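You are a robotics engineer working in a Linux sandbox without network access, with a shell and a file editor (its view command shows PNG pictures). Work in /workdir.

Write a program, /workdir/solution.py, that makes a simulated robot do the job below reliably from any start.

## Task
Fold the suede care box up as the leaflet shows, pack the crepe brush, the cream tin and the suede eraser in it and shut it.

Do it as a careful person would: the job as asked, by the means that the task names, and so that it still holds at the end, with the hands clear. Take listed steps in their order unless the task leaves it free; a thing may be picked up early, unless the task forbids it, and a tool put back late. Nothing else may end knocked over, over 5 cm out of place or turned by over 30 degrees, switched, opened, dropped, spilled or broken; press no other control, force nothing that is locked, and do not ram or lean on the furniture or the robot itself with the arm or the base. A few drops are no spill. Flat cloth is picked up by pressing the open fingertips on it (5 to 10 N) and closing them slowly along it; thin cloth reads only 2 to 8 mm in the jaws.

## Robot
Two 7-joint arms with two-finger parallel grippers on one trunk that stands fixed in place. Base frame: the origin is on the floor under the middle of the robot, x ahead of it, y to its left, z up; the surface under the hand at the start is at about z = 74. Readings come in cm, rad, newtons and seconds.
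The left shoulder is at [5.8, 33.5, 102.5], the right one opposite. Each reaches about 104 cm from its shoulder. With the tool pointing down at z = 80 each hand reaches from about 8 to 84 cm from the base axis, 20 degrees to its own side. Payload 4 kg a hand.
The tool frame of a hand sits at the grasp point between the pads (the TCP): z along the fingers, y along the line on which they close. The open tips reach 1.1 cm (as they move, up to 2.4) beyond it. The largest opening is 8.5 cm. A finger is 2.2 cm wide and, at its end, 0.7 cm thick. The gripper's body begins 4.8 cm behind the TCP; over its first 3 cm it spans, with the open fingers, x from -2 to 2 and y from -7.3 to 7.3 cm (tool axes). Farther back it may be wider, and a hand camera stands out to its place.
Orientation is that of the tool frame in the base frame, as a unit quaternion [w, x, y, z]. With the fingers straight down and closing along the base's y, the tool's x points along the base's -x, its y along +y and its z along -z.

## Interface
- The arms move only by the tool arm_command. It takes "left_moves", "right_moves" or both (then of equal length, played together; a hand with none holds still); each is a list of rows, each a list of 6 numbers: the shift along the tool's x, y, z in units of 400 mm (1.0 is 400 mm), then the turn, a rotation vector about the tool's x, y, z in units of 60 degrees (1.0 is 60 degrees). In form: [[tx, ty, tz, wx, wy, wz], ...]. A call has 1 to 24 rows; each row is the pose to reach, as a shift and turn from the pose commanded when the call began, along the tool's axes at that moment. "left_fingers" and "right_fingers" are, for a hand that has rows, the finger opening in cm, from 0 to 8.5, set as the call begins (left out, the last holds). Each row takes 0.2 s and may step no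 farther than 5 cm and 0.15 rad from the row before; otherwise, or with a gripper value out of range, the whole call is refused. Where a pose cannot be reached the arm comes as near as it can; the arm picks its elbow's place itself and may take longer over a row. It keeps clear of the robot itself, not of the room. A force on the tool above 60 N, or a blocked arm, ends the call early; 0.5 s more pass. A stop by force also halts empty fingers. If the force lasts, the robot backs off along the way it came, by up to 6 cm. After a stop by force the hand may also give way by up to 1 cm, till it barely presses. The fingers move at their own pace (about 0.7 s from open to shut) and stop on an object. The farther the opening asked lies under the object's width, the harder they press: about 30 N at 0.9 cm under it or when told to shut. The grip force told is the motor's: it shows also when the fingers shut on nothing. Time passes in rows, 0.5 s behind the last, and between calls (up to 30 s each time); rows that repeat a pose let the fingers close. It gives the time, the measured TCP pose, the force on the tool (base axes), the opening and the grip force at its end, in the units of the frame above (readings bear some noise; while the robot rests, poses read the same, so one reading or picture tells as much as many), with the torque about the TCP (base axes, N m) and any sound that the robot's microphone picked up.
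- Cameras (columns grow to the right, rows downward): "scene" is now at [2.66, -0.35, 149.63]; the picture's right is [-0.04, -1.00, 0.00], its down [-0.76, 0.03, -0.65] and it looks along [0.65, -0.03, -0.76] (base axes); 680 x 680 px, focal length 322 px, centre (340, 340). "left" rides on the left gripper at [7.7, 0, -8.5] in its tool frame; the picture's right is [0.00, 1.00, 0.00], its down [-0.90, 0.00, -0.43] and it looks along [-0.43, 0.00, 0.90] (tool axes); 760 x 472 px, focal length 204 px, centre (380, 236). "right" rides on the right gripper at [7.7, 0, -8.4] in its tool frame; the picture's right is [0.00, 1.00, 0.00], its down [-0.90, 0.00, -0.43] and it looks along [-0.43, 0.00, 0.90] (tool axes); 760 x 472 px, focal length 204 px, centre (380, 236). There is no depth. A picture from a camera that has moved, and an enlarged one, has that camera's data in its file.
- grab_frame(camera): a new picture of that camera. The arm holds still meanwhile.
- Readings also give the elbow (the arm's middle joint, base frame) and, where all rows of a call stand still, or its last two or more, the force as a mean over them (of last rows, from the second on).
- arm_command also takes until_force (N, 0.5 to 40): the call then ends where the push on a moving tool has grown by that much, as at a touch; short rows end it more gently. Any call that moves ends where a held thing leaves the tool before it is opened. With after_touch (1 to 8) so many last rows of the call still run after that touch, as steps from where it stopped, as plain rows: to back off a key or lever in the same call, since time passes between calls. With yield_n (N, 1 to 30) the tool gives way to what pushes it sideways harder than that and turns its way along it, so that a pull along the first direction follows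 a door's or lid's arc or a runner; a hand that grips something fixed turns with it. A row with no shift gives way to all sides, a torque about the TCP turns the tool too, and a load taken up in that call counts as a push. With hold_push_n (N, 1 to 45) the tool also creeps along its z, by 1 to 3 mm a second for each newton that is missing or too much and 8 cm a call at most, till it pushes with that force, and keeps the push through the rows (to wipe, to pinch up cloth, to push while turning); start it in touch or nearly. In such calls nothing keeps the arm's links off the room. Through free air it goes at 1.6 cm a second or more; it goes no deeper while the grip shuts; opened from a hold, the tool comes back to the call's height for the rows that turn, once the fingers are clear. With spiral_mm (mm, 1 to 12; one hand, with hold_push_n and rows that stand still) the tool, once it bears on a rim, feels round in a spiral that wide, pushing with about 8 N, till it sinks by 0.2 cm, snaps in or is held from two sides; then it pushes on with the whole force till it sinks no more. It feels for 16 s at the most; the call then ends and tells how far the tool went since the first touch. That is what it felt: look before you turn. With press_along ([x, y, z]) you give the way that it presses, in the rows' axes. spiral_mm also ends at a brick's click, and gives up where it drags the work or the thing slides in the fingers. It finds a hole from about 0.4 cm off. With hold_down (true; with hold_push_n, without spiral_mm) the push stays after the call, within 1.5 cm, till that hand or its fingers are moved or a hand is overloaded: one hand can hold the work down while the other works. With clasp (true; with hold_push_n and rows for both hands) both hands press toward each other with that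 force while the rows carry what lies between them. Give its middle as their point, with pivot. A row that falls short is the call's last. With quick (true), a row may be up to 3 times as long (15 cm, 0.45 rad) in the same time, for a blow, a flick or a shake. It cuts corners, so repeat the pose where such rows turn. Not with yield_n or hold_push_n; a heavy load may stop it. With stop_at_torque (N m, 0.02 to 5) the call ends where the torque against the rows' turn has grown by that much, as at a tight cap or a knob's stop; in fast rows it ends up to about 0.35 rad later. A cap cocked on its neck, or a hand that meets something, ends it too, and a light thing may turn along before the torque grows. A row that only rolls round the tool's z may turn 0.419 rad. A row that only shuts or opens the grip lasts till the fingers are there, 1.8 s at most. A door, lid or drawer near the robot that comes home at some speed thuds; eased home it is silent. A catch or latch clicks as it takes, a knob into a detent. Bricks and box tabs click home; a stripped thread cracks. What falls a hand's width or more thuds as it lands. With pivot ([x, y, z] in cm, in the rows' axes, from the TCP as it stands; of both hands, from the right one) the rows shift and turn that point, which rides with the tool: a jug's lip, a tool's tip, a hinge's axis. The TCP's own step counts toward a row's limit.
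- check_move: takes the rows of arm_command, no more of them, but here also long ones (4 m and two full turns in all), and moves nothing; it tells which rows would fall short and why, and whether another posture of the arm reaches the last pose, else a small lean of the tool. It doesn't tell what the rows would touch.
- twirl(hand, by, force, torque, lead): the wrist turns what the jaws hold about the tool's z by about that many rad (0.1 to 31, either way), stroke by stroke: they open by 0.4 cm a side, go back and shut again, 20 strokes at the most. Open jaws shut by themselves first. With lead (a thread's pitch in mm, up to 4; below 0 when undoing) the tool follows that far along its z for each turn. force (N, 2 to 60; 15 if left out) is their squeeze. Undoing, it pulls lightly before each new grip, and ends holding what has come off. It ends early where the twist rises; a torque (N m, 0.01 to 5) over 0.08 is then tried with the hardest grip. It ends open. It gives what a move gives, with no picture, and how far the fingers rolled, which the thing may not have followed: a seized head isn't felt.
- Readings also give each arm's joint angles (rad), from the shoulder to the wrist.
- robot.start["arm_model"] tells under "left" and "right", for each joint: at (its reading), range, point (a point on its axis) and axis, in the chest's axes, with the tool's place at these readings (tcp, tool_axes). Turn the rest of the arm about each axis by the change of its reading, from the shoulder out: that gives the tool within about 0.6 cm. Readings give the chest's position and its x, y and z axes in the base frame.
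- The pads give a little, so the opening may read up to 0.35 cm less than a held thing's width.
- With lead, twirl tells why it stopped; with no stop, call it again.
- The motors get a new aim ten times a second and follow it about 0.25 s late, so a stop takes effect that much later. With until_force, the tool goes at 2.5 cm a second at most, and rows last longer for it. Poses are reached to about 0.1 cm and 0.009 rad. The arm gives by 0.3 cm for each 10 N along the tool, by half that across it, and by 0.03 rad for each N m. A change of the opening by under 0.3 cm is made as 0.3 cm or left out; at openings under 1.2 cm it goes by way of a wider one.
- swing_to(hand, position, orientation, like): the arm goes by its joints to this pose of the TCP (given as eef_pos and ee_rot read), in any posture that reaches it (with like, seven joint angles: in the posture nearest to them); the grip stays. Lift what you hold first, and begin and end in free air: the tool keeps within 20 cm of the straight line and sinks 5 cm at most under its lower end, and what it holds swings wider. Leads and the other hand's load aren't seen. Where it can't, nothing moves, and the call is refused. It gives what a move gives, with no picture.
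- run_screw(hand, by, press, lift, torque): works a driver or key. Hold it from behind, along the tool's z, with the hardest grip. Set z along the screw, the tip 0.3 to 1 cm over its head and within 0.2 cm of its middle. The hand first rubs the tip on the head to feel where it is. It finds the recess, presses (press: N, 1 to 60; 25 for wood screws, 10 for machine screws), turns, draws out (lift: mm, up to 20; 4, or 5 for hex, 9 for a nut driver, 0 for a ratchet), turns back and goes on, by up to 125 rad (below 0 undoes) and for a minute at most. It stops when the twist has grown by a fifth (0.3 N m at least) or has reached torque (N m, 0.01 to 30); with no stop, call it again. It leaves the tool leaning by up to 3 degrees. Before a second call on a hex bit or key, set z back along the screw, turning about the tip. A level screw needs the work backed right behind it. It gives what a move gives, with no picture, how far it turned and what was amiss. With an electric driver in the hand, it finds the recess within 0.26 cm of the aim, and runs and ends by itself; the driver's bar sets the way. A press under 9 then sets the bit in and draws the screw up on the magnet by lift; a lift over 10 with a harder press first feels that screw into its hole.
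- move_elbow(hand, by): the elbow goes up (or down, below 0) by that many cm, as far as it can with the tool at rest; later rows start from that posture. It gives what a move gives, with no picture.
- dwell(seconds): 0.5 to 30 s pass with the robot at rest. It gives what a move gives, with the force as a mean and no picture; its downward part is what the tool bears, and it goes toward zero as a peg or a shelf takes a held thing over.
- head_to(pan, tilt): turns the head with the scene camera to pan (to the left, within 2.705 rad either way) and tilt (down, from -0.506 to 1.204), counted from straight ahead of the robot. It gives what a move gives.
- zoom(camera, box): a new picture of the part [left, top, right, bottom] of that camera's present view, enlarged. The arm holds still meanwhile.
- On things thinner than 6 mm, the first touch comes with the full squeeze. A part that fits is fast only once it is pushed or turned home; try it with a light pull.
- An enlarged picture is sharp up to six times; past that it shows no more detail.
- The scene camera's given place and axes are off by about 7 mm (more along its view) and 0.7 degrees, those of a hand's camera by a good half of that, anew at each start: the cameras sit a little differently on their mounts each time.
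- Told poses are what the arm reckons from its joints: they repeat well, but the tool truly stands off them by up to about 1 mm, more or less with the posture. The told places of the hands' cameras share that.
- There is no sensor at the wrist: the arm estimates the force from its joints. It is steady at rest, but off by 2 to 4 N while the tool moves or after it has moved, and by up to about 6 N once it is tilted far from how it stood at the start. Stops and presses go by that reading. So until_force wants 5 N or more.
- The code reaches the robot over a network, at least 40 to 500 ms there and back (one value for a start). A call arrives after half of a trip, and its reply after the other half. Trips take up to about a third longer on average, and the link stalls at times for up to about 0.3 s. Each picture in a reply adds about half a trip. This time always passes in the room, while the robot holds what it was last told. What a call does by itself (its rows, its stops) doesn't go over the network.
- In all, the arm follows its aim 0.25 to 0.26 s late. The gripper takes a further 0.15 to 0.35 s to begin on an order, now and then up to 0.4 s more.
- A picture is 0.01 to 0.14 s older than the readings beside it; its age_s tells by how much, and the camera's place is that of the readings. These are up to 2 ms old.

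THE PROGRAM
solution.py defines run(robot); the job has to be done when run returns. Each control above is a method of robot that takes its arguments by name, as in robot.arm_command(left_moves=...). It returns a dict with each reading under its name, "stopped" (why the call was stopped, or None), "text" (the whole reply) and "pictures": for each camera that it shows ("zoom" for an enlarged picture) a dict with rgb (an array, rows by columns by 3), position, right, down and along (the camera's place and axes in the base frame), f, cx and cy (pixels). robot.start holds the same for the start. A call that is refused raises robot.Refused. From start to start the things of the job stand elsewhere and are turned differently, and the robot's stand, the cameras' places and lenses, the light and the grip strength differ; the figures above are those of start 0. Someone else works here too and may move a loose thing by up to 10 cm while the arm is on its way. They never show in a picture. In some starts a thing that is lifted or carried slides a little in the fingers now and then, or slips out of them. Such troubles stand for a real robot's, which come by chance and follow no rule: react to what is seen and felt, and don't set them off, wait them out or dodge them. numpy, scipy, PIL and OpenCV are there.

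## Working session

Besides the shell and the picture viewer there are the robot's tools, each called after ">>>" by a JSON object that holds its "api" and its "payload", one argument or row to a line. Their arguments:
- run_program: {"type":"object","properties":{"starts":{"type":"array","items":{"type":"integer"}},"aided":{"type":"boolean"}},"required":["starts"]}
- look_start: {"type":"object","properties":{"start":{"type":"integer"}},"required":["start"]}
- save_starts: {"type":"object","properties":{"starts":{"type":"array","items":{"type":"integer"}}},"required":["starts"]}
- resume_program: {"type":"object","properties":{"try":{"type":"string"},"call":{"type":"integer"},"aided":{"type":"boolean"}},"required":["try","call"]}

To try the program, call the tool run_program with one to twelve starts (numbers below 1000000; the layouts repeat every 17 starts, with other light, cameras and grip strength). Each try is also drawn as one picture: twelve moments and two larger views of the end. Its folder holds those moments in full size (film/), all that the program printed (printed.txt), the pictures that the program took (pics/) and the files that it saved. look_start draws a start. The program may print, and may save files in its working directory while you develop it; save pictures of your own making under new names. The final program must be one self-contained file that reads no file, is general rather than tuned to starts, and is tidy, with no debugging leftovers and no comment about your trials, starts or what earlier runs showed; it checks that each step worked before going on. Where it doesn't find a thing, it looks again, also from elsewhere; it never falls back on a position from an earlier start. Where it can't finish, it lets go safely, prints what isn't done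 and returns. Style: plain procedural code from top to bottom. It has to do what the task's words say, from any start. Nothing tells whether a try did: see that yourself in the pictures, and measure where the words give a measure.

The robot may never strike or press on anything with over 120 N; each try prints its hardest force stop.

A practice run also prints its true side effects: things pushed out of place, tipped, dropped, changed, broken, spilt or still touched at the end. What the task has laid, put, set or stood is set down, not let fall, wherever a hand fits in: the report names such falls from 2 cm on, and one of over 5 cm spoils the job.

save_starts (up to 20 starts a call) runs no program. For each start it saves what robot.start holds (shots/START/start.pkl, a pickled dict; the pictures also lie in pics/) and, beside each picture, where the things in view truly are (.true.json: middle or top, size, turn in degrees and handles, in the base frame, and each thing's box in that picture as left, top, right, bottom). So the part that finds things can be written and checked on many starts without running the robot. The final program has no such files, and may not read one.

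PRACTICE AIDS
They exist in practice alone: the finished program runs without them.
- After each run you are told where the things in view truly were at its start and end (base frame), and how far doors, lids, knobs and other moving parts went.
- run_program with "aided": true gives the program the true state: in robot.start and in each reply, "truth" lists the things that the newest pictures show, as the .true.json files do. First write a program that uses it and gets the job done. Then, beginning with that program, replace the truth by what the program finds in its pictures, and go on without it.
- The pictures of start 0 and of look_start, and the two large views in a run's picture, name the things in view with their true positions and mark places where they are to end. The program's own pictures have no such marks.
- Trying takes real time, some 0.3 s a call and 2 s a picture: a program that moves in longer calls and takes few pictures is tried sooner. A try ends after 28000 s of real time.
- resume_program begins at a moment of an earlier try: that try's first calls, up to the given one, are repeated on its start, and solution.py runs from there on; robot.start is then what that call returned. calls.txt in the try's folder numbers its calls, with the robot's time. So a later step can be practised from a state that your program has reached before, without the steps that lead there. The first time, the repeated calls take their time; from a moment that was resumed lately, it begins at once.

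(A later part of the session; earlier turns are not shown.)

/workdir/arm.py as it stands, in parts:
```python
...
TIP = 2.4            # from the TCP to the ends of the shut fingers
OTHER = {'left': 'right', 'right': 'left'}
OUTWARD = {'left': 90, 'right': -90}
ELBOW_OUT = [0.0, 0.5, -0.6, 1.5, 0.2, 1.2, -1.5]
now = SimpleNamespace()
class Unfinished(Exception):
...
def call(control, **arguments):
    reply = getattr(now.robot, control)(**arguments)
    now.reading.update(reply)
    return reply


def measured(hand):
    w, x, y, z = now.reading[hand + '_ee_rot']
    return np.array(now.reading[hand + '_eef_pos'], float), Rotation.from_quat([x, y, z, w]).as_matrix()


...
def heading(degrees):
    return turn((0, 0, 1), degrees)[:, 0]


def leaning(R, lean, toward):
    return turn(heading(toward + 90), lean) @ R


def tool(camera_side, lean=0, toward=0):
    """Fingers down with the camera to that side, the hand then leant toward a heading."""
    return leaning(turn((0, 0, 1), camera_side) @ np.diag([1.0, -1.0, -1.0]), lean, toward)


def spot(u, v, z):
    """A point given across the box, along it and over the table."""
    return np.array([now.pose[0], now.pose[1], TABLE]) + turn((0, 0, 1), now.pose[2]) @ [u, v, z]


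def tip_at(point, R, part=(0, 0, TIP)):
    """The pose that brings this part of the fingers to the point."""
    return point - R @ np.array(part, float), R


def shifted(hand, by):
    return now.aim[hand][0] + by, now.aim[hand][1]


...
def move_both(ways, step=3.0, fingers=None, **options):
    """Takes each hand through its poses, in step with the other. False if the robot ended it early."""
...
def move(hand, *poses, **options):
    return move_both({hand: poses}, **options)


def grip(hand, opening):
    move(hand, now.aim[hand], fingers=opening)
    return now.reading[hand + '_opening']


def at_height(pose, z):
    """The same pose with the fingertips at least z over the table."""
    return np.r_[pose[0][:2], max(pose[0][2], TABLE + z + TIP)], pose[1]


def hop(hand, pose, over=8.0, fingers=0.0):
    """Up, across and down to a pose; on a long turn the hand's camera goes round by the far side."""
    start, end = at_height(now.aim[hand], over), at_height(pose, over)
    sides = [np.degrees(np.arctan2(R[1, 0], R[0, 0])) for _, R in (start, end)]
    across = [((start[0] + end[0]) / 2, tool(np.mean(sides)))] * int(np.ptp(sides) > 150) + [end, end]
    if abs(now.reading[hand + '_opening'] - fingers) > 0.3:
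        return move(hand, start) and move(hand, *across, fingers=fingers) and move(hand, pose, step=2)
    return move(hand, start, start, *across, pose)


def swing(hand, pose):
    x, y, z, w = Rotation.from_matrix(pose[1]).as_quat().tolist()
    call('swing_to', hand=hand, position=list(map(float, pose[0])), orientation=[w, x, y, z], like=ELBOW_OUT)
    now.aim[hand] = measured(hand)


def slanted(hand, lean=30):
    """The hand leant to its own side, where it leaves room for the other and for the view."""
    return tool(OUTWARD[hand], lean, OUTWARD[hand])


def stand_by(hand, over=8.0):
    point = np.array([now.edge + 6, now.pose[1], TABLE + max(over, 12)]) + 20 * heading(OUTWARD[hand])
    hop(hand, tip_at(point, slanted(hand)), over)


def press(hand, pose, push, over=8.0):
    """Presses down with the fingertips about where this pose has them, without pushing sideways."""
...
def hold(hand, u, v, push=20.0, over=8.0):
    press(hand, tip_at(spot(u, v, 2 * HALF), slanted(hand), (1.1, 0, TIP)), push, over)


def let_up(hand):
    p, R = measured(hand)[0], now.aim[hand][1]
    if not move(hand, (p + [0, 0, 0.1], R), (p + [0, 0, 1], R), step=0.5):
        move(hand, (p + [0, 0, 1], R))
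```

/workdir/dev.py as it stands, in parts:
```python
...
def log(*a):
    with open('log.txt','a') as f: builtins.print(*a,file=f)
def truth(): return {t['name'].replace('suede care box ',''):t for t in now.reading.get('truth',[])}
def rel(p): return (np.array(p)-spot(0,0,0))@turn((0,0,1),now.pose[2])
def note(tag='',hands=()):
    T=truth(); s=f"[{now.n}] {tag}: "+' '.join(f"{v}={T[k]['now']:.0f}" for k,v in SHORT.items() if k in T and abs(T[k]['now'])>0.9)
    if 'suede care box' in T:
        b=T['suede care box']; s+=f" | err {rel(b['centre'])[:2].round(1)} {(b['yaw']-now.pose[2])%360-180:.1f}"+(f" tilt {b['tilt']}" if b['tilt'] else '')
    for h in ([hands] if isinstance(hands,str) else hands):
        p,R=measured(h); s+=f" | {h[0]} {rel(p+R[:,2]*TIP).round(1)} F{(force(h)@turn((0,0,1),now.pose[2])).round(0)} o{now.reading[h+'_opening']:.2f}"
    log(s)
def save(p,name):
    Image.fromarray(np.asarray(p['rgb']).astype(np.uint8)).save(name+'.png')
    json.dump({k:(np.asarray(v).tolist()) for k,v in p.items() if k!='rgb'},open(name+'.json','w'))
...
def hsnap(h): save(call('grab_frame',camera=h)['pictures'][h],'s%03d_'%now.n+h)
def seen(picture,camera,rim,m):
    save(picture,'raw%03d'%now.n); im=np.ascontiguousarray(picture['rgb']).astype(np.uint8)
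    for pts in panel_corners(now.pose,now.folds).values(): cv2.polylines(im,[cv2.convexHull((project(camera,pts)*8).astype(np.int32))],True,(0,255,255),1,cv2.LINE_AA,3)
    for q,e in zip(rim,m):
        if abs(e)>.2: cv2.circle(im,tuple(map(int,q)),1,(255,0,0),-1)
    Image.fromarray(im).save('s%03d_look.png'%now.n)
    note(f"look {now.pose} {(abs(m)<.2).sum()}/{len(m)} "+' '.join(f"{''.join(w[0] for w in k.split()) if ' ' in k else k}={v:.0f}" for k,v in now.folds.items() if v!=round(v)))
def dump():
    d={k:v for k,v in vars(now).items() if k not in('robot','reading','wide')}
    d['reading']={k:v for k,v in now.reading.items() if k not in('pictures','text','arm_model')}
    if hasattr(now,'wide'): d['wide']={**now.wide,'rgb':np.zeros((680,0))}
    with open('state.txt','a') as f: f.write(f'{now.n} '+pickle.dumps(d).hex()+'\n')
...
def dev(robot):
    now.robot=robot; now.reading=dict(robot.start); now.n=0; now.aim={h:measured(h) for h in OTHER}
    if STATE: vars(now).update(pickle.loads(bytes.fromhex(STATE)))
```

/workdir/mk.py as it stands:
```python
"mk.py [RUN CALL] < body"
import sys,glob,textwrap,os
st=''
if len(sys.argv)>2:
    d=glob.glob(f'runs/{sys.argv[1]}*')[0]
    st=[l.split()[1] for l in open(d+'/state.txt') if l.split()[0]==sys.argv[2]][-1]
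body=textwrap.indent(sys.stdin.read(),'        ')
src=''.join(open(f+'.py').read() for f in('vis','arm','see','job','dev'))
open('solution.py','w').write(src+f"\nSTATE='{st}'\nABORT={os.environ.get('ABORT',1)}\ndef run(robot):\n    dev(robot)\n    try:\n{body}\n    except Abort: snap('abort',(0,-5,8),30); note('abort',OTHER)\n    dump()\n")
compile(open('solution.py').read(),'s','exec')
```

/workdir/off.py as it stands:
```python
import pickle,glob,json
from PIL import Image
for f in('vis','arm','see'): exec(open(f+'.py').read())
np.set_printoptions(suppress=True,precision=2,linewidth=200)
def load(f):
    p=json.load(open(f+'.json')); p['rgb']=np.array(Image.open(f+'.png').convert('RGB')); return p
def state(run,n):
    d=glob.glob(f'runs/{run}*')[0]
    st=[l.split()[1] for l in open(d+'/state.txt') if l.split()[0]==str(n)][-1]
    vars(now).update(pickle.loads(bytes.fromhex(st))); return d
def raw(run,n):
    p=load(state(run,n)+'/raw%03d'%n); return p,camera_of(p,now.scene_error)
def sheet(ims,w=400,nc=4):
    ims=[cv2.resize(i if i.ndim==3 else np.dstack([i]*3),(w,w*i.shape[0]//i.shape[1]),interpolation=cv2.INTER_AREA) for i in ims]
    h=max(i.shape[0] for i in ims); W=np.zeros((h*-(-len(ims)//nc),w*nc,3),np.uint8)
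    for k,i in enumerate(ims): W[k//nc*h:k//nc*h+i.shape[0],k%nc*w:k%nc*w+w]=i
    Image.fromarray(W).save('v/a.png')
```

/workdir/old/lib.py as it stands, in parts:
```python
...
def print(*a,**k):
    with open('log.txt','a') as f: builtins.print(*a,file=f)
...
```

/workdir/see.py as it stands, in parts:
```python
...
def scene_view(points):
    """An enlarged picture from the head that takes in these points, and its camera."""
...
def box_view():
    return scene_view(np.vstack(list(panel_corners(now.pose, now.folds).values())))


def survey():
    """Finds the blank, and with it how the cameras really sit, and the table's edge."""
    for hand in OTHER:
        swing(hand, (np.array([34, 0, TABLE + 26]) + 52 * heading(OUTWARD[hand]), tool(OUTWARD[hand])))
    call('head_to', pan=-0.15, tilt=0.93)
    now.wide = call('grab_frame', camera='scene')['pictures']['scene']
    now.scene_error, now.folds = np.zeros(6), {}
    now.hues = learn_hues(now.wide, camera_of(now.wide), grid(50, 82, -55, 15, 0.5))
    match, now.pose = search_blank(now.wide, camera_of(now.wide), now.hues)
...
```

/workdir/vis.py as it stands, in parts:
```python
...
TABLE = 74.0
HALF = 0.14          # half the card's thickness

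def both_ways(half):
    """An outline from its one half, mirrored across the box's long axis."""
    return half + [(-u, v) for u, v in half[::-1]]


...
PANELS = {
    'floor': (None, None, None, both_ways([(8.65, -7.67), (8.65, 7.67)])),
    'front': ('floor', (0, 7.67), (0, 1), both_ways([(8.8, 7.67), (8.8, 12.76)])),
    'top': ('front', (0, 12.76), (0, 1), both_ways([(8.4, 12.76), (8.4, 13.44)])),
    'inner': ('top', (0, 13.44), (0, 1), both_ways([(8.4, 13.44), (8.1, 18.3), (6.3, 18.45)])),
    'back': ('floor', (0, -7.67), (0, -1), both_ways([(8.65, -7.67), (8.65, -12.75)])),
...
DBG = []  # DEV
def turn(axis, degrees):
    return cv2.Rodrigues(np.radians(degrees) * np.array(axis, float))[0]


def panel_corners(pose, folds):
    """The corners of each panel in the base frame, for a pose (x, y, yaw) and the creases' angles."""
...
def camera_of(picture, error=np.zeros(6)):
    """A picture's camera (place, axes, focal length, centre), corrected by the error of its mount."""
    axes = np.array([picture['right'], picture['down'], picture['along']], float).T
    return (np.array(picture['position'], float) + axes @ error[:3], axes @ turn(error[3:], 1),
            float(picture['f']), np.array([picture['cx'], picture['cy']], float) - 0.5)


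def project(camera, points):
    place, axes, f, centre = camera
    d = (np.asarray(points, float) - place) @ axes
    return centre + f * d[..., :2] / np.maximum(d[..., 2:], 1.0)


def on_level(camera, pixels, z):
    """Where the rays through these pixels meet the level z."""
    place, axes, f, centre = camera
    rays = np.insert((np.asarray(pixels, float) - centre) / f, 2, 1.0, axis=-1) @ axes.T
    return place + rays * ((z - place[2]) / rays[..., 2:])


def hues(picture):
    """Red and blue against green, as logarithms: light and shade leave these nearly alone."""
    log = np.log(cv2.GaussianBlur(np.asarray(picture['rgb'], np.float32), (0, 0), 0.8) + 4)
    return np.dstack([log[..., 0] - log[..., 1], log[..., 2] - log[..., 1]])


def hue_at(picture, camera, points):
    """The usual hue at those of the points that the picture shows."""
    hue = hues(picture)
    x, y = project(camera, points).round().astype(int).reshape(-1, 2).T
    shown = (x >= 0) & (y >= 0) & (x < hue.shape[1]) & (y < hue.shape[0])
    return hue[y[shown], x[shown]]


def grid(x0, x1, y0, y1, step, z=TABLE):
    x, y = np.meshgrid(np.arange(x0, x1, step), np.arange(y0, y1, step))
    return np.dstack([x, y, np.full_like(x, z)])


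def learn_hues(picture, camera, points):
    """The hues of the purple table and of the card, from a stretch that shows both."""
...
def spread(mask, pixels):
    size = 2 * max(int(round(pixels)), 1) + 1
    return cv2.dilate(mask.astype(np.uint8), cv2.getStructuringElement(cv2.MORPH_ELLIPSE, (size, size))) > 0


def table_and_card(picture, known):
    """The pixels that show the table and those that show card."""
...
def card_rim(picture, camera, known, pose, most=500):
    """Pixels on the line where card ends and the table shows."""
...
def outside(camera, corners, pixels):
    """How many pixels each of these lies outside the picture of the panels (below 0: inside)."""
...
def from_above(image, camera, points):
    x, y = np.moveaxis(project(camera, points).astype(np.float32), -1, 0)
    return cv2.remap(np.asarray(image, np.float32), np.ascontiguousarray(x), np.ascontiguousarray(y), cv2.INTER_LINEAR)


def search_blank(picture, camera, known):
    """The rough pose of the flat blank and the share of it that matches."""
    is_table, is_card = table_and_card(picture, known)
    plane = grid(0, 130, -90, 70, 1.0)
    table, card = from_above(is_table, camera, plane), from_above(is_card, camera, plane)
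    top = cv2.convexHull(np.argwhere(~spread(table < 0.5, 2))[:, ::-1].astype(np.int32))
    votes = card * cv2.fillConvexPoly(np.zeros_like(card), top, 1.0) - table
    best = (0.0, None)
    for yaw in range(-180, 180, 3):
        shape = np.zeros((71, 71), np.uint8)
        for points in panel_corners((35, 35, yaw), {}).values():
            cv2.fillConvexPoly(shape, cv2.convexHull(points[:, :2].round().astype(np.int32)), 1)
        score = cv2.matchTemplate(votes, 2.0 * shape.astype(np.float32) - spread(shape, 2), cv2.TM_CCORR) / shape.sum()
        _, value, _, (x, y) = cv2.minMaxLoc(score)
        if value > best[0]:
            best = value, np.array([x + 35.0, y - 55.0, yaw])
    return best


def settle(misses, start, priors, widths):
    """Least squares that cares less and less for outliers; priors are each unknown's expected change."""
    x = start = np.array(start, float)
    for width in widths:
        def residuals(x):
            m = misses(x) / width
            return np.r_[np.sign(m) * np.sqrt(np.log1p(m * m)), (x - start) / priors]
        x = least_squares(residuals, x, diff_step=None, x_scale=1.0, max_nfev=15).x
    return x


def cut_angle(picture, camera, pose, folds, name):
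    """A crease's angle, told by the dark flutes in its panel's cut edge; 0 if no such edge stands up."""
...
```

View /workdir/v/a.png

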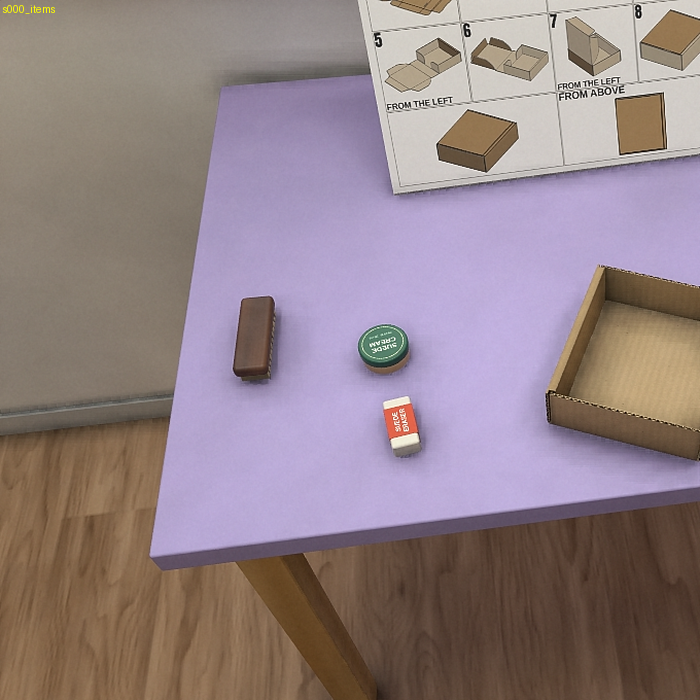

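```bash
cd /workdir && python3 - <<'E'
exec(open('off.py').read())
for d in sorted(glob.glob('runs/025_*')):
    p=load(d+'/wide'); c=camera_of(p); T=json.load(open(d+'/truth0.json')); T={t['name']:t for t in (T if isinstance(T,list) else T.values())}
    kn=learn_hues(p,c,grid(50,82,-55,15,.5)); g=np.log(p['rgb'][...,1]+4.); t,k=table_and_card(p,kn); g0=np.median(g[t])
    out=[f'card {kn[1]-kn[0]}']
    for n,off in(('crepe brush',0),('cream tin',1.6),('suede eraser',1.0),('suede eraser',2.3)):
        if n not in T: continue
        P=np.array(T[n]['centre'])+[0,0,T[n]['size'][2]/2]; P=np.array([P+off*heading(T[n]['yaw']),P-off*heading(T[n]['yaw'])])
        x,y=project(c,P).round().astype(int).T
        out.append(f"{np.r_[hue_at(p,c,P).mean(0)-kn[0],g[y,x].mean()-g0]}")
    print(d[9:],*out)
E
```

```text
start0 card [ 0.06 -0.53] [ 0.13 -0.35 -0.64] [-0.36 -0.35 -0.22] [ 0.4  -0.42 -0.12] [-0.01 -0.29  0.48]
start1 card [ 0.06 -0.51] [ 0.14 -0.34 -0.63] [-0.11 -0.23 -0.82] [ 0.19 -0.31  0.25] [ 0.23 -0.2  -0.06]
start10 card [ 0.06 -0.54] [ 0.12 -0.38 -0.53] [-0.39 -0.42 -0.  ] [ 0.4  -0.41  0.17] [ 0.04 -0.34  0.53]
start11 card [ 0.06 -0.52] [ 0.15 -0.17 -0.69] [-0.06 -0.04  0.15] [ 0.21 -0.18 -0.05] [ 0.19 -0.08 -0.08]
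start16 card [ 0.06 -0.51] [ 0.15 -0.35 -0.41] [-0.38 -0.39 -0.02] [ 0.31 -0.41 -0.02] [ 0.19 -0.34 -0.36]
start3 card [ 0.06 -0.51] [ 0.14 -0.35 -0.69] [-0.44 -0.41 -0.3 ] [ 0.46 -0.43 -0.41] [-0.01 -0.3   0.39]
start4 card [ 0.05 -0.52] [ 0.15 -0.32 -0.7 ] [-0.34 -0.34  0.13] [ 0.38 -0.39 -0.06] [ 0.   -0.31  0.46]
start5 card [ 0.06 -0.53] [ 0.14 -0.37 -0.67] [-0.33 -0.38  0.15] [ 0.39 -0.43 -0.22] [ 0.08 -0.32  0.13]
start6 card [ 0.05 -0.53] [ 0.13 -0.36 -0.61] [-0.37 -0.37 -0.22] [ 0.39 -0.44 -0.15] [ 0.02 -0.32  0.35]
start7 card [ 0.06 -0.53] [ 0.16 -0.4  -0.68] [-0.36 -0.36  0.05] [ 0.36 -0.42 -0.61] [ 0.09 -0.34 -0.09]
start8 card [ 0.06 -0.53] [ 0.12 -0.35 -0.54] [-0.37 -0.38 -0.23] [ 0.27 -0.36  0.21] [ 0.18 -0.29 -0.2 ]
start9 card [ 0.06 -0.52] [ 0.16 -0.36 -0.67] [-0.2  -0.2  -0.07] [ 0.35 -0.13 -0.21] [ 0.02 -0.06 -0.03]
```

```bash
cd /workdir && python3 - <<'E'
s=open('vis.py').read()
a=s.index('def search_blank'); b=s.index('def settle')
s=s[:a]+'''def filled(outlines, shape):
    mask = np.zeros(shape, np.uint8)
    for points in outlines:
        cv2.fillConvexPoly(mask, cv2.convexHull((16 * points).astype(np.int32)), 1, shift=4)
    return mask > 0


def search(votes, camera, plane, model, yaws, margin):
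    """The pose on the plane where the model's outline has the votes for it inside and those against it around."""
    middle, step = plane.mean((0, 1)), plane[0, 1, 0] - plane[0, 0, 0]
    votes = from_above(votes, camera, plane)
    best = -np.inf, None
    for yaw in yaws:
        outlines = [(on_level(camera, project(camera, points), middle[2]) - middle)[:, :2] / step
                    for points in model((*middle[:2], yaw))]
        half = int(np.abs(np.vstack(outlines)).max() + margin / step) + 2
        inside = filled([points + half for points in outlines], [2 * half + 1] * 2)
        around = spread(inside, margin / step) & ~inside
        score = cv2.filter2D(votes, -1, inside / inside.sum() - around / around.sum(), borderType=cv2.BORDER_CONSTANT)
        if score.max() > best[0]:
            best = score.max(), np.r_[plane.reshape(-1, 3)[score.argmax(), :2], yaw]
    return best


def search_box(picture, camera, known, plane, folds, yaws):
    is_table, is_card = table_and_card(picture, known)
    top = filled([np.argwhere(~spread(~is_table, 5))[:, ::-1]], is_table.shape)
    return search(1.0 * (is_card & top) - is_table, camera, plane,
                  lambda pose: panel_corners(pose, folds).values(), yaws, 2.0)


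def thing_corners(name, pose):
    length, width, height = THINGS[name]
    if length == width:
        outline = [(np.cos(a), np.sin(a)) for a in np.arange(0, 6.28, 0.3)]
    else:
        outline = [(-1, -1), (-1, 1), (1, 1), (1, -1)]
    points = np.array([(u * length / 2, v * width / 2, z) for u, v in outline for z in (0.3, height - 0.1)])
    return points @ turn((0, 0, 1), pose[2]).T + [pose[0], pose[1], TABLE]


def thing_votes(name, picture, table, box):
    """Each pixel's say: most for the thing's own colours, against for the table and for the box's card."""
    red, blue = np.moveaxis(hues(picture) - table, -1, 0)
    is_table = (blue > -0.14) & (np.abs(red) < 0.12)
    light = np.log(cv2.GaussianBlur(np.asarray(picture['rgb'], np.float32)[..., 1], (0, 0), 0.8) + 4)
    light -= np.percentile(light[is_table], 70)
    own = {'crepe brush': (red > 0.07) & (red < 0.28) & (light < -0.35),
           'cream tin': red < -0.15,
           'suede eraser': (red > 0.28) | ((light > 0.15) & (red > -0.06))}[name]
    is_card = box & (blue < -0.45) & (red > -0.06) & (red < 0.25)
    return np.where(is_table | is_card, -1.0, 0.5 + 0.7 * own)


'''+s[b:]
s=s.replace("\n\ndef both_ways","""
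# Length, width and height.
THINGS = {'crepe brush': (10.0, 3.4, 2.6), 'cream tin': (5.2, 5.2, 2.2), 'suede eraser': (5.8, 2.7, 1.9)}


def both_ways""",1)
open('vis.py','w').write(s)
s=open('see.py').read()
s+='''

def thing_in(name, picture, camera, middle, span):
    """The pose of a thing that lies within span of a place, or None if the picture shows none."""
    def around(place, span, step):
        return grid(-span, span + step, -span, span + step, step, TABLE + THINGS[name][2] / 2) + [*place[:2], 0]

    def model(pose):
        return [thing_corners(name, pose)]
    table, _ = learn_hues(picture, camera, around(middle, max(span, 20), 0.5))
    box = filled([project(camera, points) for points in panel_corners(now.pose, now.folds).values()],
                 picture['rgb'].shape[:2])
    votes = thing_votes(name, picture, table, box)
    _, pose = search(votes, camera, around(middle, span, 0.3), model, range(0, 180, 15), 0.9)
    score, pose = search(votes, camera, around(pose, 9, 0.1), model, pose[2] + np.arange(-12, 13, 3), 0.7)
    DBG.append((score, pose, votes))  # DEV
    return pose if score > 1.3 else None
'''
open('see.py','w').write(s)
E
cat > t3.py <<'E'
exec(open('off.py').read())
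import time
for d in sorted(glob.glob('runs/025_*')):
    p=load(d+'/wide'); c=camera_of(p); T=json.load(open(d+'/truth0.json')); T={t['name']:t for t in (T if isinstance(T,list) else T.values())}
    kn=learn_hues(p,c,grid(50,82,-55,15,.5)); t0=time.time()
    sc,now.pose=search_box(p,c,kn,grid(15,115,-75,45,1.),{},range(-180,180,3)); now.folds={}
    b=T['suede care box']; e0=now.pose[:2]-b['centre'][:2]; out=['%.2f'%sc,e0.round(1),round((b['yaw']-now.pose[2])%360-180)]
    for n in THINGS:
        thing_in(n,p,c,(68,10),36); s,q,_=DBG[-1]
        out.append('| %.2f %s %d'%(s,(q[:2]-T[n]['centre'][:2]-e0).round(1),(q[2]-T[n]['yaw']+90)%180-90 if n!='cream tin' else 0))
    print(d[9:],*out,'%.1fs'%(time.time()-t0))
state('034',244); p=load('runs/036_start2/s000_items'); c=camera_of(p,now.scene_error)
for n in THINGS: print(thing_in(n,p,c,(68,10),36),DBG[-1][0])
E
python3 t3.py
```

```text
start0 1.79 [-0.2 -0.2] -1 | 1.58 [-0.   0.2] -2 | 1.82 [0.2 0.3] 0 | 1.59 [0.2 0.2] 0 0.7s
start1 1.85 [0.7 1.4] 1 | 1.71 [0.7 0.5] -2 | 1.75 [1.7 0.8] 0 | 1.58 [0.2 0.4] -5 0.7s
start10 1.79 [0.7 0.4] -2 | 1.56 [-0.6 -0.2] 8 | 1.81 [-0.5 -0. ] 0 | 1.62 [-0.8  0.1] 1 0.6s
start11 1.73 [-1.7  0.1] 2 | 1.51 [-0.9 -0.5] 7 | 1.80 [-0.5 -0.5] 0 | 1.53 [-0.3 -0.2] 4 0.6s
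start16 1.78 [0.1 0.9] 0 | 1.61 [ 0.1 -0. ] 4 | 1.81 [ 0.4 -0.1] 0 | 1.56 [ 0.2 -0.1] 3 0.6s
start3 1.77 [-0.2  0.4] 0 | 1.72 [ 0.2 -0.5] 0 | 1.83 [-0.1 -0.5] 0 | 1.59 [-0.  -0.5] -1 0.6s
start4 1.48 [ 0.  -0.4] 1 | 1.50 [-0.2  0.4] 8 | 1.81 [0.4 0.3] 0 | 1.63 [0.6 0.5] -1 0.6s
start5 1.69 [0.1 0.6] 1 | 1.63 [-0.2 -0.2] 5 | 1.88 [-0.1 -0.2] 0 | 1.60 [-0.1 -0. ] -2 0.6s
start6 1.68 [0.3 0.5] -1 | 1.73 [-0.2 -0.1] 0 | 1.83 [-0.3 -0.1] 0 | 1.39 [ 0.2 -0.3] 2 0.6s
start7 1.72 [ 0.8 -0.8] 0 | 1.62 [-0.3  0.4] -4 | 1.79 [-0.1  0.4] 0 | 1.53 [-0.1  0.4] 2 0.6s
start8 1.80 [-0.2  0.7] 1 | 1.57 [-0.2  0.2] -4 | 1.88 [-0.1 -0. ] 0 | 1.54 [-0.1  0.2] -2 0.6s
start9 1.82 [ 0.7 -1.5] -1 | 1.51 [-0.1  0.2] 0 | 1.81 [-0.1  0.2] 0 | 1.55 [-0.   0.2] 3 0.6s
[66.1 24.5  3. ] 1.7707039
[62.9 11.3 -3. ] 1.946368
[53.1  9.7  9. ] 1.6770567
```

```bash
cd /workdir && cp job.py old/job_v1.py && python3 - <<'E'
s=open('arm.py').read()
a=s.index('def swing('); b=s.index('def slanted(')
s=s[:a]+'''def park(hand):
    """Takes the arm out to its side, out of the head's view."""
    place, R = np.array([34, 0, TABLE + 26]) + 52 * heading(OUTWARD[hand]), tool(OUTWARD[hand])
    if np.linalg.norm(now.aim[hand][0] - place) < 1:
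        return
    move(hand, at_height(now.aim[hand], 18))
    x, y, z, w = Rotation.from_matrix(R).as_quat().tolist()
    try:
        call('swing_to', hand=hand, position=place.tolist(), orientation=[w, x, y, z], like=ELBOW_OUT)
        now.aim[hand] = measured(hand)
    except now.robot.Refused:
        log('swing refused')  # DEV
        hop(hand, (place, R))


'''+s[b:]
s=s.replace('''def tip_at(''','''def in_box_axes(points):
    return (points - spot(0, 0, 0)) @ turn((0, 0, 1), now.pose[2])


def tip_at(''')
s=s.replace('''def leaning(''','''def bearing(vector):
    return np.degrees(np.arctan2(vector[1], vector[0]))


def leaning(''')
s=s.replace("sides = [np.degrees(np.arctan2(R[1, 0], R[0, 0])) for _, R in (start, end)]","sides = [bearing(R[:, 0]) for _, R in (start, end)]")
open('arm.py','w').write(s)

s=open('see.py').read()
thing_in=s[s.index('def thing_in'):].replace('> 1.3','> 1.4')
s=s[:s.index('def survey')]+'''def survey(pan):
    """Finds the blank, and with it how the cameras really sit, and the table's edge."""
    for hand in OTHER:
        park(hand)
    call('head_to', pan=pan, tilt=0.93)
    now.wide = call('grab_frame', camera='scene')['pictures']['scene']
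    now.scene_error, now.folds = np.zeros(6), {}
    now.hues = learn_hues(now.wide, camera_of(now.wide), grid(50, 82, -55, 15, 0.5))
    match, now.pose = search_box(now.wide, camera_of(now.wide), now.hues, grid(15, 115, -75, 45, 1.0), {},
                                 range(-180, 180, 3))
    if match < 1.1:
        return False
    close, camera = box_view()

    middle, views = spot(0, -6, 17), []
    for side, lean, toward in ((-90, 18, 125), (0, 25, 180), (90, 18, -125)):
        move('right', (middle + 7 * heading(toward), tool(side, lean, toward)), step=4.5)
        views.append(call('grab_frame', camera='right')['pictures']['right'])
    known = learn_hues(views[1], camera_of(views[1]), grid(-15, 18, -30, 30, 0.5) + [*middle[:2], 0])
    rims = [card_rim(view, camera_of(view), known, now.pose) for view in views]

    def hand_misses(x):
        corners = panel_corners(x[:3], {})
        return np.concatenate([outside(camera_of(view, x[3:9]), corners, rim) / per_cm - x[9]
                               for view, (rim, per_cm) in zip(views, rims)])
    by_hand = settle(hand_misses, np.r_[now.pose, np.zeros(7)], [9] * 3 + [0.4] * 6 + [0.1])
    now.pose = by_hand[:3]

    rim, per_cm = card_rim(close, camera, now.hues, now.pose)
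    corners = panel_corners(now.pose, {})

    def head_misses(x):
        return outside(camera_of(close, x[:6]), corners, rim) / per_cm - x[6]
    by_head = settle(head_misses, np.zeros(7), [0.4] * 6 + [0.1])
    now.scene_error = by_head[:6]

    plane = grid(20, 70, -45, 15, 0.2, TABLE - 3)
    shown = from_above(table_and_card(now.wide, now.hues)[0], camera_of(now.wide, now.scene_error), plane) > 0.5
    now.edge = float(np.median(plane[0, (~spread(~shown, 3)).argmax(1), 0])) - 0.9
    note(f'survey {match:.2f} {agreement(hand_misses(by_hand)):.2f} {agreement(head_misses(by_head)):.2f} E{now.edge:.1f} {now.pose}')  # DEV
    return agreement(hand_misses(by_hand)) > 0.5 and agreement(head_misses(by_head)) > 0.7 and max(abs(by_head)) < 2.5


def agreement(misses):
    """The share of the card's rim near the model that lies on the model's outline."""
    return (np.abs(misses) < 0.3).sum() / max((misses < 6).sum(), 150)


def fit_box(guess):
    picture, camera = now.view
    rim, per_cm = card_rim(picture, camera, now.hues, now.pose)
    rim = rim[on_level(camera, rim, TABLE)[:, 0] > now.edge + 0.5]

    def misses(x):
        return outside(camera, panel_corners(x[:3], {**now.folds, **dict(zip(guess, x[3:]))}), rim) / per_cm
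    x = settle(misses, [*now.pose, *guess.values()], [2, 2, 4] + [5] * len(guess))
    return agreement(misses(x)), x[:3], dict(zip(guess, x[3:]))


def look(*guesses):
    """Brings the box's pose up to date, and the creases by the guess that fits best. False if the box had moved."""
    expected = now.pose
    for attempt in range(3):
        now.view = box_view()
        share, pose, folds = max(map(fit_box, guesses or [{}]), key=lambda fit: fit[0])
        seen(share, pose, folds)  # DEV
        if share > 0.7 - 0.1 * attempt:
            now.pose = pose
            now.folds.update(folds)
            return attempt == 0 and np.linalg.norm((pose - expected) * [1, 1, 0.25]) < 1.5
        for hand in OTHER:
            let_up(hand)
            park(hand)
        plane = grid(-45, 45, -45, 45, 1.0) + [*expected[:2], 0]
        picture, camera = scene_view(plane.reshape(-1, 3))
        now.pose = max((search_box(picture, camera, now.hues, plane, {**now.folds, **guess}, range(-180, 180, 3))
                        for guess in guesses or [{}]), key=lambda found: found[0])[1]
    raise Unfinished('the box is not to be seen')


def measure(*names):
    """Reads these creases' angles off the last look, and gives the last."""
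    for name in names:
        now.folds[name] = cut_angle(*now.view, now.pose, now.folds, name)
        log(f'      {name} {now.folds[name]:.0f} ({DBG[-1][0]:.2f}/{DBG[-1][1]:.3f})')  # DEV
    return now.folds[names[-1]]


'''+thing_in+'''

def table_view():
    return scene_view(grid(now.edge, now.edge + 52, now.pose[1] - 15, 46, 1.0).reshape(-1, 3))


def by_left_hand(name, middle, span):
    picture = call('grab_frame', camera='left')['pictures']['left']
    save(picture, 'hand%03d' % now.n)  # DEV
    return thing_in(name, picture, camera_of(picture), middle, span)


def find_thing(name):
    """Looks for a thing from the head, then from above with the left hand's camera."""
    park('left')
    look()
    picture, camera = table_view()
    save(picture, 'table%03d' % now.n)  # DEV
    pose = thing_in(name, picture, camera, (now.edge + 25, 3), 42)
    for u, v in ((0, 0), (12, 8), (0, 25), (15, 35)):
        if pose is not None:
            break
        hop('left', tip_at(spot(u, v, 24), tool(-40, 28, 140)), 24, fingers=8.5)
        pose = by_left_hand(name, spot(u, v, 0), 25)
    if pose is None:
        raise Unfinished(f'the {name} is not to be seen')
    return pose
'''
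s=s.replace("    DBG.append((score, pose, votes))  # DEV\n","    DBG.append((score, pose, votes)); thing_note(name, score, pose)  # DEV\n")
open('see.py','w').write(s)
s=open('vis.py').read()
s=s.replace("def settle(misses, start, priors, widths):","def settle(misses, start, priors):").replace("for width in widths:","for width in (1.0, 0.3, 0.1):").replace(", diff_step=None, x_scale=1.0","")
open('vis.py','w').write(s)
s=open('dev.py').read()
a=s.index('def seen('); b=s.index('def dump')
s=s[:a]+'''def seen(share,pose,folds):
    picture,camera=now.view
    save(picture,'raw%03d'%now.n); im=np.ascontiguousarray(picture['rgb']).astype(np.uint8)
    for pts in panel_corners(pose,{**now.folds,**folds}).values(): cv2.polylines(im,[cv2.convexHull((project(camera,pts)*8).astype(np.int32))],True,(0,255,255),1,cv2.LINE_AA,3)
    Image.fromarray(im).save('s%03d_look.png'%now.n)
    old=now.pose; now.pose=pose
    note(f"look {share:.2f} d{(pose-old).round(1)} "+' '.join(f"{''.join(w[0] for w in k.split()) if ' ' in k else k}={v:.0f}" for k,v in folds.items())); now.pose=old
def thing_note(name,score,pose):
    t=truth().get(name)
    log(f"[{now.n}]   {name} {score:.2f} {pose.round(1)} rel{rel([*pose[:2],74])[:2].round(1)}"+(f" err {(pose[:2]-t['centre'][:2]).round(1)} {(pose[2]-t['yaw']+90)%180-90:.0f} z{t['centre'][2]} tilt{t['tilt']}" if t else ''))
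'''+s[b:]
s=s.replace("('robot','reading','wide')","('robot','reading','wide','view')")
open('dev.py','w').write(s)
E
cat > job.py <<'E'


# ---------------------------------------------------------------- folding

def choose_place():
    """Picks a stretch of the table's edge where the blank can be turned without sweeping the things away."""
    if not any(survey(pan) for pan in (-0.15, 0.1, -0.4)):
        raise Unfinished('the flat box is not to be seen')
    for hand in OTHER:
        park(hand)
    picture, camera = table_view()
    now.lane = -13.0
    for name, size in THINGS.items():
        pose = thing_in(name, picture, camera, (now.edge + 25, 3), 42)
        if pose is not None and pose[0] - size[0] / 2 < now.edge + 38:
            sweep = np.sqrt(max(22 ** 2 - (pose[0] - now.edge - 10) ** 2, 15 ** 2))
            now.lane = np.clip(pose[1] - sweep - size[0] / 2, -26, now.lane)
    log('lane', now.lane)  # DEV
    return True


def steady(hand, u, v, push=20.0):
    """Holds the box down at this point, and makes sure that it lies where it is thought to."""
    for _ in range(3):
        hold(hand, u, v, push)
        if look():
            return
        let_up(hand)
    raise Unfinished('the box does not keep still')


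def hands_off(holder):
    stand_by(OTHER[holder])
    let_up(holder)
    stand_by(holder)


def drag(inset):
    """Slides the flat blank under the right fingertips till its floor's middle is this far from the table's edge."""
    for _ in range(5):
        way = np.array([now.edge + inset, now.lane, TABLE]) - spot(0, 0, 0)
        if abs(way[0]) < 0.8 and abs(way[1]) < 1.5:
            return
        hold('right', 0, -3, 10)
        move('right', shifted('right', way * (1 + 1.1 / np.linalg.norm(way))), step=1)
        let_up('right')
        now.pose = now.pose + way
        stand_by('right')
        look()
    raise Unfinished('the blank does not slide')


def slide(inset, yaw, aside=0.0):
    """Takes the box by its left side and slides it till its floor's middle is this far from the table's edge."""
    def grasp():
        R = tool(now.pose[2] + 90, 0.6 * (90 - now.folds['left side']), now.pose[2] + 180)
        return tip_at(spot(-8.7, -2, 1.8), leaning(R, 12, now.pose[2] - 90))
    goal = np.array([now.edge + inset, now.lane + aside, yaw])
    for _ in range(4):
        if (np.abs(now.pose - goal) < [0.8, 1.5, 3]).all():
            return
        if hop('right', grasp(), fingers=3.5):
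            grip('right', 0)
            way = []
            for now.pose in np.linspace(now.pose, goal, 13)[1:]:
                way.append(grasp())
            move('right', *way, step=1.2)
            grip('right', 3.5)
        stand_by('right')
        look()
    raise Unfinished('the box does not slide')


def fold_up(hand, name, reach, start, end, camera_out=True):
    """Gets under a panel where it overhangs the table, folds it well past upright and lets the crease set.

    The fingers' narrow face does it; they begin at start along the crease and work toward end.
    """
    _, crease, way, _ = PANELS[name]
    outward = now.pose[2] + bearing(way)
    upright = tool(outward) if camera_out else tool(outward + 180, 15, outward - 90)

    def pose(angle, extra=0.0):
        lean, lap = np.interp(angle, [40, 140], [32, 15]), np.interp(angle, [10, 60], [2.6, 1.6])
        a, b = np.radians([angle, max(angle, 90 - lean)])
        out = (reach + extra) * np.cos(a) + HALF * np.sin(a) - lap * np.cos(b)
        up = reach * np.sin(a) + HALF * (1 - np.cos(a)) - lap * np.sin(b)
        u, v = crease + out * np.array(way) + np.interp(angle, [30, 90], [start, end]) * np.abs(way[::-1])
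        return tip_at(spot(u, v, up), leaning(upright, lean, outward), (-1.1 if camera_out else 1.1, 0, TIP))
    if hop(hand, pose(-4, 3)):
        move(hand, *map(pose, np.linspace(-7, 149, 18)), step=0.9)
        note('folded', OTHER)  # DEV
        call('dwell', seconds=30)
        move(hand, *map(pose, (125, 105, 85, 60)), step=1.5)
    hands_off(OTHER[hand])
    look({name: 83}, {name: 0})
    return measure(name)


def first_side():
    look()
    drag(13.77 * np.cos(np.radians(now.pose[2])) + 2 * np.sin(np.radians(now.pose[2])) - 3.8)
    steady('right', 1, -2)
    return fold_up('left', 'left side', 5.12, 2, 4, camera_out=False) > 70


def second_side():
    slide(8.5, -115)
    steady('left', -1, -3)
    return fold_up('right', 'right side', 5.12, -7, -4) > 70


def turn_ear(hand, which):
    """Pushes the front or the back ear on this hand's side in, well past square, and lets the crease set."""
    name, s, end = f'{hand} {which} ear', 1 if hand == 'right' else -1, 1 if which == 'front' else -1
    R = tool(OUTWARD[hand], 25, 1.4 * OUTWARD[hand])
    finger = np.array([(x, y * w, z) for x in (-1.1, 1.1) for y in (-1, 1) for w, z in ((0.5, 0), (1.4, -1.8))]) @ R.T

    def pose(angle):
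        sin, cos = np.sin(np.radians(angle)), np.cos(np.radians(angle))
        point = spot(s * (9.0 - 4.3 * sin), end * (7.32 + 4.3 * cos), 3.4)
        normal = spot(s * cos, end * sin, 0) - spot(0, 0, 0)
        return tip_at(point + normal * (HALF - (finger @ normal).min()), R)
    steady(OTHER[hand], -2.5 * s, 0, 15)
    if hop(hand, pose(-20)):
        move(hand, *map(pose, np.linspace(-10, 154, 15)), step=1.5)
        note('ear', OTHER)  # DEV
        call('dwell', seconds=30)
        move(hand, *map(pose, (130, 110, 90, 70)), step=1.5)
    hands_off(OTHER[hand])
    sides = {side: now.folds[side] for side in ('left side', 'right side')}
    look({**sides, name: 90}, {**sides, name: 0})
    return measure(name) > (82 if which == 'back' else 74)


def raise_front():
    """Lifts the front wall by its outer edge, which the fingertips press toward the crease, and stands it up."""
    def pose(angle, reach, lap=0):
        a = np.radians(angle)
        point = spot(0, 7.67 + reach * np.cos(a), reach * np.sin(a) - lap)
        return tip_at(point, tool(now.pose[2] + 90), (-1.1, 0, TIP))
    steady('left', -2.5, -3, 24)
    press('right', pose(0, 11.3), 4)
    move('right', shifted('right', -1.6 * heading(now.pose[2] + 90)), step=0.4)
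    note('preload', OTHER)  # DEV
    move('right', *[pose(angle, 9.7) for angle in (2, 6, 12, 20, 30)], step=0.6)
    move('right', pose(45, 10.2, 1), *[pose(angle, 10.6, 2) for angle in (60, 75, 90, 100)], step=1)
    note('100', 'right')  # DEV
    call('dwell', seconds=15)
    move('right', pose(80, 10.6, 2), pose(55, 13, 2), pose(60, 15), step=1.5)
    stand_by('right', 12)
    hands_off('left')
    look({'front': 34, 'top': 37}, {'front': 0, 'top': 0})
    return now.folds['front'] + now.folds['top'] > 45


def roll_front():
    """One finger rolls the inner wall over and down while the other keeps the front wall up; then the tabs go home."""
    def pose(v, z, lean, opening=4.4):
        return tip_at(spot(0.5, v, z), tool(now.pose[2], lean, now.pose[2] + 90), (0, opening / 2, TIP - 0.2))
    rolled = {'front': 90, 'top': 90, 'inner': 90, 'left side': 89, 'right side': 89,
              'left front ear': 90, 'right front ear': 90}
    steady('left', -2.5, -3)
    if now.folds['front'] < 80:
        hop('right', pose(16, 7, 0), 11, fingers=4.4)
        move('right', pose(9.5, 8.8, 0), pose(7.5, 8.8, 5), pose(5.5, 7.7, 12), pose(4.3, 6.3, 18), step=0.9)
        for goal in (pose(3.9, 5.2, 18), pose(3.7, 3.5, 12), pose(3.5, 1.4, 0)):
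            if not move('right', goal, step=0.6):
                move('right', goal, step=0.6)
            note('roll', 'right')  # DEV
        for opening in (3.4, 2.4, 1.5, 0.5):
            move('right', pose(7.9 - max(opening, 1.1), 1.2, 0, max(opening, 1.1)), fingers=opening, step=0.15)
        note('pinched', 'right')  # DEV
        grip('right', 2.5)
    for u, push in ((0.5, 20), (0.5, 28)):
        press('right', tip_at(spot(u, 7.0, 5.4), tool(now.pose[2])), push)
        note('seat', 'right')  # DEV
        let_up('right')
        if now.clicks >= 2:
            break
    hands_off('left')
    if now.clicks >= 2:
        now.folds.update(rolled)
        look()
        return True
    look(rolled, {'front': 45, 'top': 45, 'inner': 30, 'left side': 78, 'right side': 78})
    return False


def fold_flap():
    slide(27.5, -90)
    steady('right', 3.5, -18)
    return fold_up('left', 'flap', 4.26, -3, -3, camera_out=False) > 70


def fold_wing(hand):
    slide(20.7, -90)
    steady(OTHER[hand], 2 if hand == 'left' else -2, -18.8)
    return fold_up(hand, hand + ' wing', 4.35, -23.2, -21) > 80


def on_lid(back, lid, lap=2.4, u=0.0):
    """The pose with the right fingers outside the lid, this far from its free end, for these angles of the creases."""
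    lean = np.interp(back + lid, [90, 140], [35, 0])
    a, b, c = np.radians([back, back + lid, max(back + lid, 90 - lean)])
    v = -7.67 - 5.08 * np.cos(a) - 14.4 * np.cos(b) - HALF * np.sin(b) + lap * np.cos(c)
    z = HALF + 5.08 * np.sin(a) + 14.4 * np.sin(b) - HALF * np.cos(b) - lap * np.sin(c)
    return tip_at(spot(u, v, z), tool(now.pose[2] - 90, lean, now.pose[2] - 90), (-1.1, 0, TIP))


def backed_off(pose):
    return pose[0] + 4 * heading(now.pose[2] - 90), pose[1]


def raise_back():
    """Lifts the lid by the corner that overhangs the table till the back wall stands."""
    slide(13.5, -25, 3)
    steady('left', 0, 0, 15)
    if hop('right', backed_off(on_lid(-2, 0, u=-6))):
        move('right', *[on_lid(angle, 0, u=min(angle / 4 - 9, 0)) for angle in (12,)][:0],
             *[on_lid(angle, 0, u=np.interp(angle, [10, 35], [-6, 0])) for angle in np.linspace(-2, 97, 14)], step=1.5)
        note('back', 'right')  # DEV
        call('dwell', seconds=30)
        move('right', *[on_lid(angle, 0) for angle in (80, 60, 40)], backed_off(on_lid(38, 0)), step=2)
    park('right')
    let_up('left')
    stand_by('left')
    look(*AJAR)
    return now.folds['back'] > 30


# ---------------------------------------------------------------- packing

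# Where each thing goes, across and along the box, and how the hand is turned there.
SLOTS = {'crepe brush': (1.2, -4.1, 0), 'cream tin': (3.0, 1.6, -45), 'suede eraser': (-3.7, 1.6, 0)}
LEFT_SHOULDER = np.array([5.8, 33.5, 102.5])
WRIST_REACH = 69.0


def grasp_at(point, side):
    """The left hand, leant along a thing that lies at this point."""
    return tip_at(point + [0, 0, 1.5], tool(side, 28, side + 180), (0, 0, 1.5))


def nudge(name, point, way):
    """Slides a thing under the left fingertips."""
    toward = bearing(LEFT_SHOULDER - point)
    lean = np.interp(np.linalg.norm((LEFT_SHOULDER - point)[:2]), [70, 90], [10, 42])
    top = point + [0, 0, THINGS[name][2]] - 0.6 * way / np.linalg.norm(way)
    press('left', tip_at(top, tool(toward + 180, lean, toward), (-1.1, 0, TIP)), 7)
    move('left', shifted('left', way), step=1)
    note('nudged', 'left')  # DEV
    let_up('left')


def pick_up(name, pose):
    """Grips a thing across its width; one that is out of reach or too near a wall is first slid to a better place."""
    length, width, _ = THINGS[name]
    point = np.r_[pose[:2], TABLE]
    inside = (np.abs(in_box_axes(point)[:2]) < [8.6, 7.6]).all()
    point[2] += 2 * HALF * inside
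    away = bearing(point - LEFT_SHOULDER)
    side = away if length == width else away + (pose[2] - away + 105) % 180 - 105
    place, R = grasp_at(point, side)
    short = np.linalg.norm(place - 31 * R[:, 2] - LEFT_SHOULDER) - WRIST_REACH
    fingers = in_box_axes(point + np.outer([-1, 1], R[:, 1]) * (width / 2 + 1.8))
    if short > 0 and not inside:
        nudge(name, point, -(short + 4) * heading(away))
        return False
    if (np.abs((np.abs(fingers[:, :2]) - [8.65, 7.4]).max(1)) < 1.5).any():
        outward = heading(bearing(point - spot(0, 0, 0)))
        nudge(name, point, outward * (-3 if inside else 7))
        return False

    hop('left', at_height((place, R), 7.5), fingers=8.5)
    near = by_left_hand(name, point, 16)
    if near is not None:
        turned = abs((near[2] - pose[2] + 90) % 180 - 90) > 20 and length != width
        if turned or np.linalg.norm(near[:2] - pose[:2]) > 1.5:
            return False
    grip('left', min(width + (1.6 if inside else 2.8), 8.5))
    move('left', (place, R), step=1, until_force=12)
    if measured('left')[0][2] > place[2] + 0.6:
        return False
    held = grip('left', 0)
    note('held', 'left')  # DEV
    if not 1.2 < held < width + 0.8:
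        grip('left', min(held + 1.5, 8.5))
        return False
    return True


def set_down(name):
    """Carries the held thing over the wall and lowers it into its slot. False if it was lost on the way."""
    u, v, twist = SLOTS[name]
    start, (place, R) = now.aim['left'][0], grasp_at(spot(u, v, 2 * HALF), now.pose[2] + twist)
    before_box = place + (start - place) * min(20 / np.linalg.norm(start - place), 1)
    if not move('left', shifted('left', [0, 0, 3.8]), step=1):
        return False
    if not move('left', (before_box + [0, 0, 3.8], now.aim['left'][1]), (before_box + [0, 0, 7], now.aim['left'][1]),
                (place + [0, 0, 7], R), (place + [0, 0, 7], R), (place + [0, 0, 4], R), step=2):
        if now.reading['left_opening'] < 1.2 or grip('left', 0) < 1.2:
            return False
    move('left', (place - [0, 0, 0.25], R), step=0.5, until_force=10)
    note('down', 'left')  # DEV
    held = now.reading['left_opening']
    grip('left', held + 1.0)
    return held > 1.2


def lies_inside(name, pose):
    u, v, _ = in_box_axes(thing_corners(name, pose)).T
    return np.abs(u).max() < 7.8 and -7.0 < v.min() and v.max() < 6.2


def pack(name):
    for _ in range(5):
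        pose = find_thing(name)
        if name in now.packed and lies_inside(name, pose):
            return True
        now.packed.discard(name)
        if pick_up(name, pose) and set_down(name):
            now.packed.add(name)
    return False


# ---------------------------------------------------------------- shutting

AJAR = [{'back': 43, 'lid': 0}, {'back': 45, 'lid': 45}, {'back': 0, 'lid': 0}, {'back': 0, 'lid': 30}]


def before_front(v, z):
    R = leaning(tool(now.pose[2] + 90, 25, now.pose[2] + 90), 15, now.pose[2] + 180)
    return tip_at(spot(0, v, z), R, (-1.1, 0, TIP))


def shut_lid():
    """The right hand brings the lid down; the left backs the box, then tucks the flap in."""
    hop('left', before_front(8.0, 2.5))
    if not look():
        return False
    back, lid = now.folds['back'] - 5, now.folds['lid']
    hop('right', backed_off(on_lid(back, lid)), 24)
    lid = max(lid, 5)
    move('right', *[on_lid(angle, lid) for angle in np.linspace(back - 4, 90, 7)], step=1.5)
    move('right', *[on_lid(90, angle, np.interp(angle, [5, 70], [2.4, 6.4])) for angle in np.linspace(lid, 70, 9)], step=1)
    note('lid', OTHER)  # DEV
    move('left', before_front(8.8, 3), before_front(8.8, 7.8), before_front(8.8, 7.8), before_front(6.3, 7.8), step=0.7)
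    move_both({'left': [before_front(6.5, 6.5)], 'right': [on_lid(90, 80, 6.4)]}, step=0.4)
    note('tucked', OTHER)  # DEV
    move('left', before_front(9.5, 7), before_front(9.5, 2.5), before_front(8.0, 2.5), step=1)
    move('right', on_lid(90, 85, 6), on_lid(90, 94, 6), step=0.3)
    note('down', OTHER)  # DEV
    call('dwell', seconds=30)
    let_up('right')
    stand_by('left')
    note('free')  # DEV
    press('right', tip_at(spot(0, 4.4, 5.36), tool(now.pose[2] - 90)), 10, 9)
    call('dwell', seconds=30)
    note('pressed', 'right')  # DEV
    let_up('right')
    for hand in OTHER:
        park(hand)
    look({'back': 88, 'lid': 93}, {'back': 80, 'lid': 70}, *AJAR)
    return now.folds['back'] + now.folds['lid'] > 176


STEPS = [
    ('find the box', choose_place),
    ('fold the first side up', first_side),
    ('fold the second side up', second_side),
    ('turn the right back ear in', turn_ear, 'right', 'back'),
    ('turn the right front ear in', turn_ear, 'right', 'front'),
    ('turn the left back ear in', turn_ear, 'left', 'back'),
    ('turn the left front ear in', turn_ear, 'left', 'front'),
    ('fold the front wall up', raise_front),
    ('roll the inner wall over and seat its tabs', roll_front),
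    ('fold the lid flap up', fold_flap),
    ('fold the left wing up', fold_wing, 'left'),
    ('fold the right wing up', fold_wing, 'right'),
    ('fold the back wall up', raise_back),
    *[('pack the ' + name, pack, name) for name in THINGS],
    ('shut the lid', shut_lid),
]
E
python3 - <<'E'
s=open('/workdir/job.py').read()
s=s.replace("""*[on_lid(angle, 0, u=min(angle / 4 - 9, 0)) for angle in (12,)][:0],
             *[on_lid(angle, 0, u=np.interp(angle, [10, 35], [-6, 0])) for angle in np.linspace(-2, 97, 14)], step=1.5)""","""*[on_lid(angle, 0, u=np.interp(angle, [10, 35], [-6, 0])) for angle in np.linspace(-2, 97, 14)],
             step=1.5)""")
open('/workdir/job.py','w').write(s)
s=open('/workdir/arm.py').read()
s=s.replace("""    now.reading.update(reply)
""","""    now.reading.update(reply)
    now.clicks += sum(line.count('click') for line in reply['text'].split('\\n') if line.startswith('heard'))
""")
open('/workdir/arm.py','w').write(s)
s=open('/workdir/dev.py').read()
s=s.replace("now.n=0;","now.n=0; now.clicks=0; now.packed=set();")
s+='''def steps(a=0,b=99):
    for i,(what,step,*args) in list(enumerate(STEPS))[a:b]:
        for k in range(3):
            log(f'## {i} {what} (from call {now.n})'+' RETRY'*k)
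            if step(*args): break
        else: log('GAVE UP'); return
    log('ALL DONE')
'''
open('/workdir/dev.py','w').write(s)
s=open('/workdir/mk.py').read()
s=s.replace("    except Abort:","    except (Unfinished,robot.Refused) as e: log('UNFINISHED',e)\\n    except Abort:")
open('/workdir/mk.py','w').write(s)
E
cd /workdir && echo 'steps()' | python3 mk.py
```

```text
(no output)
```

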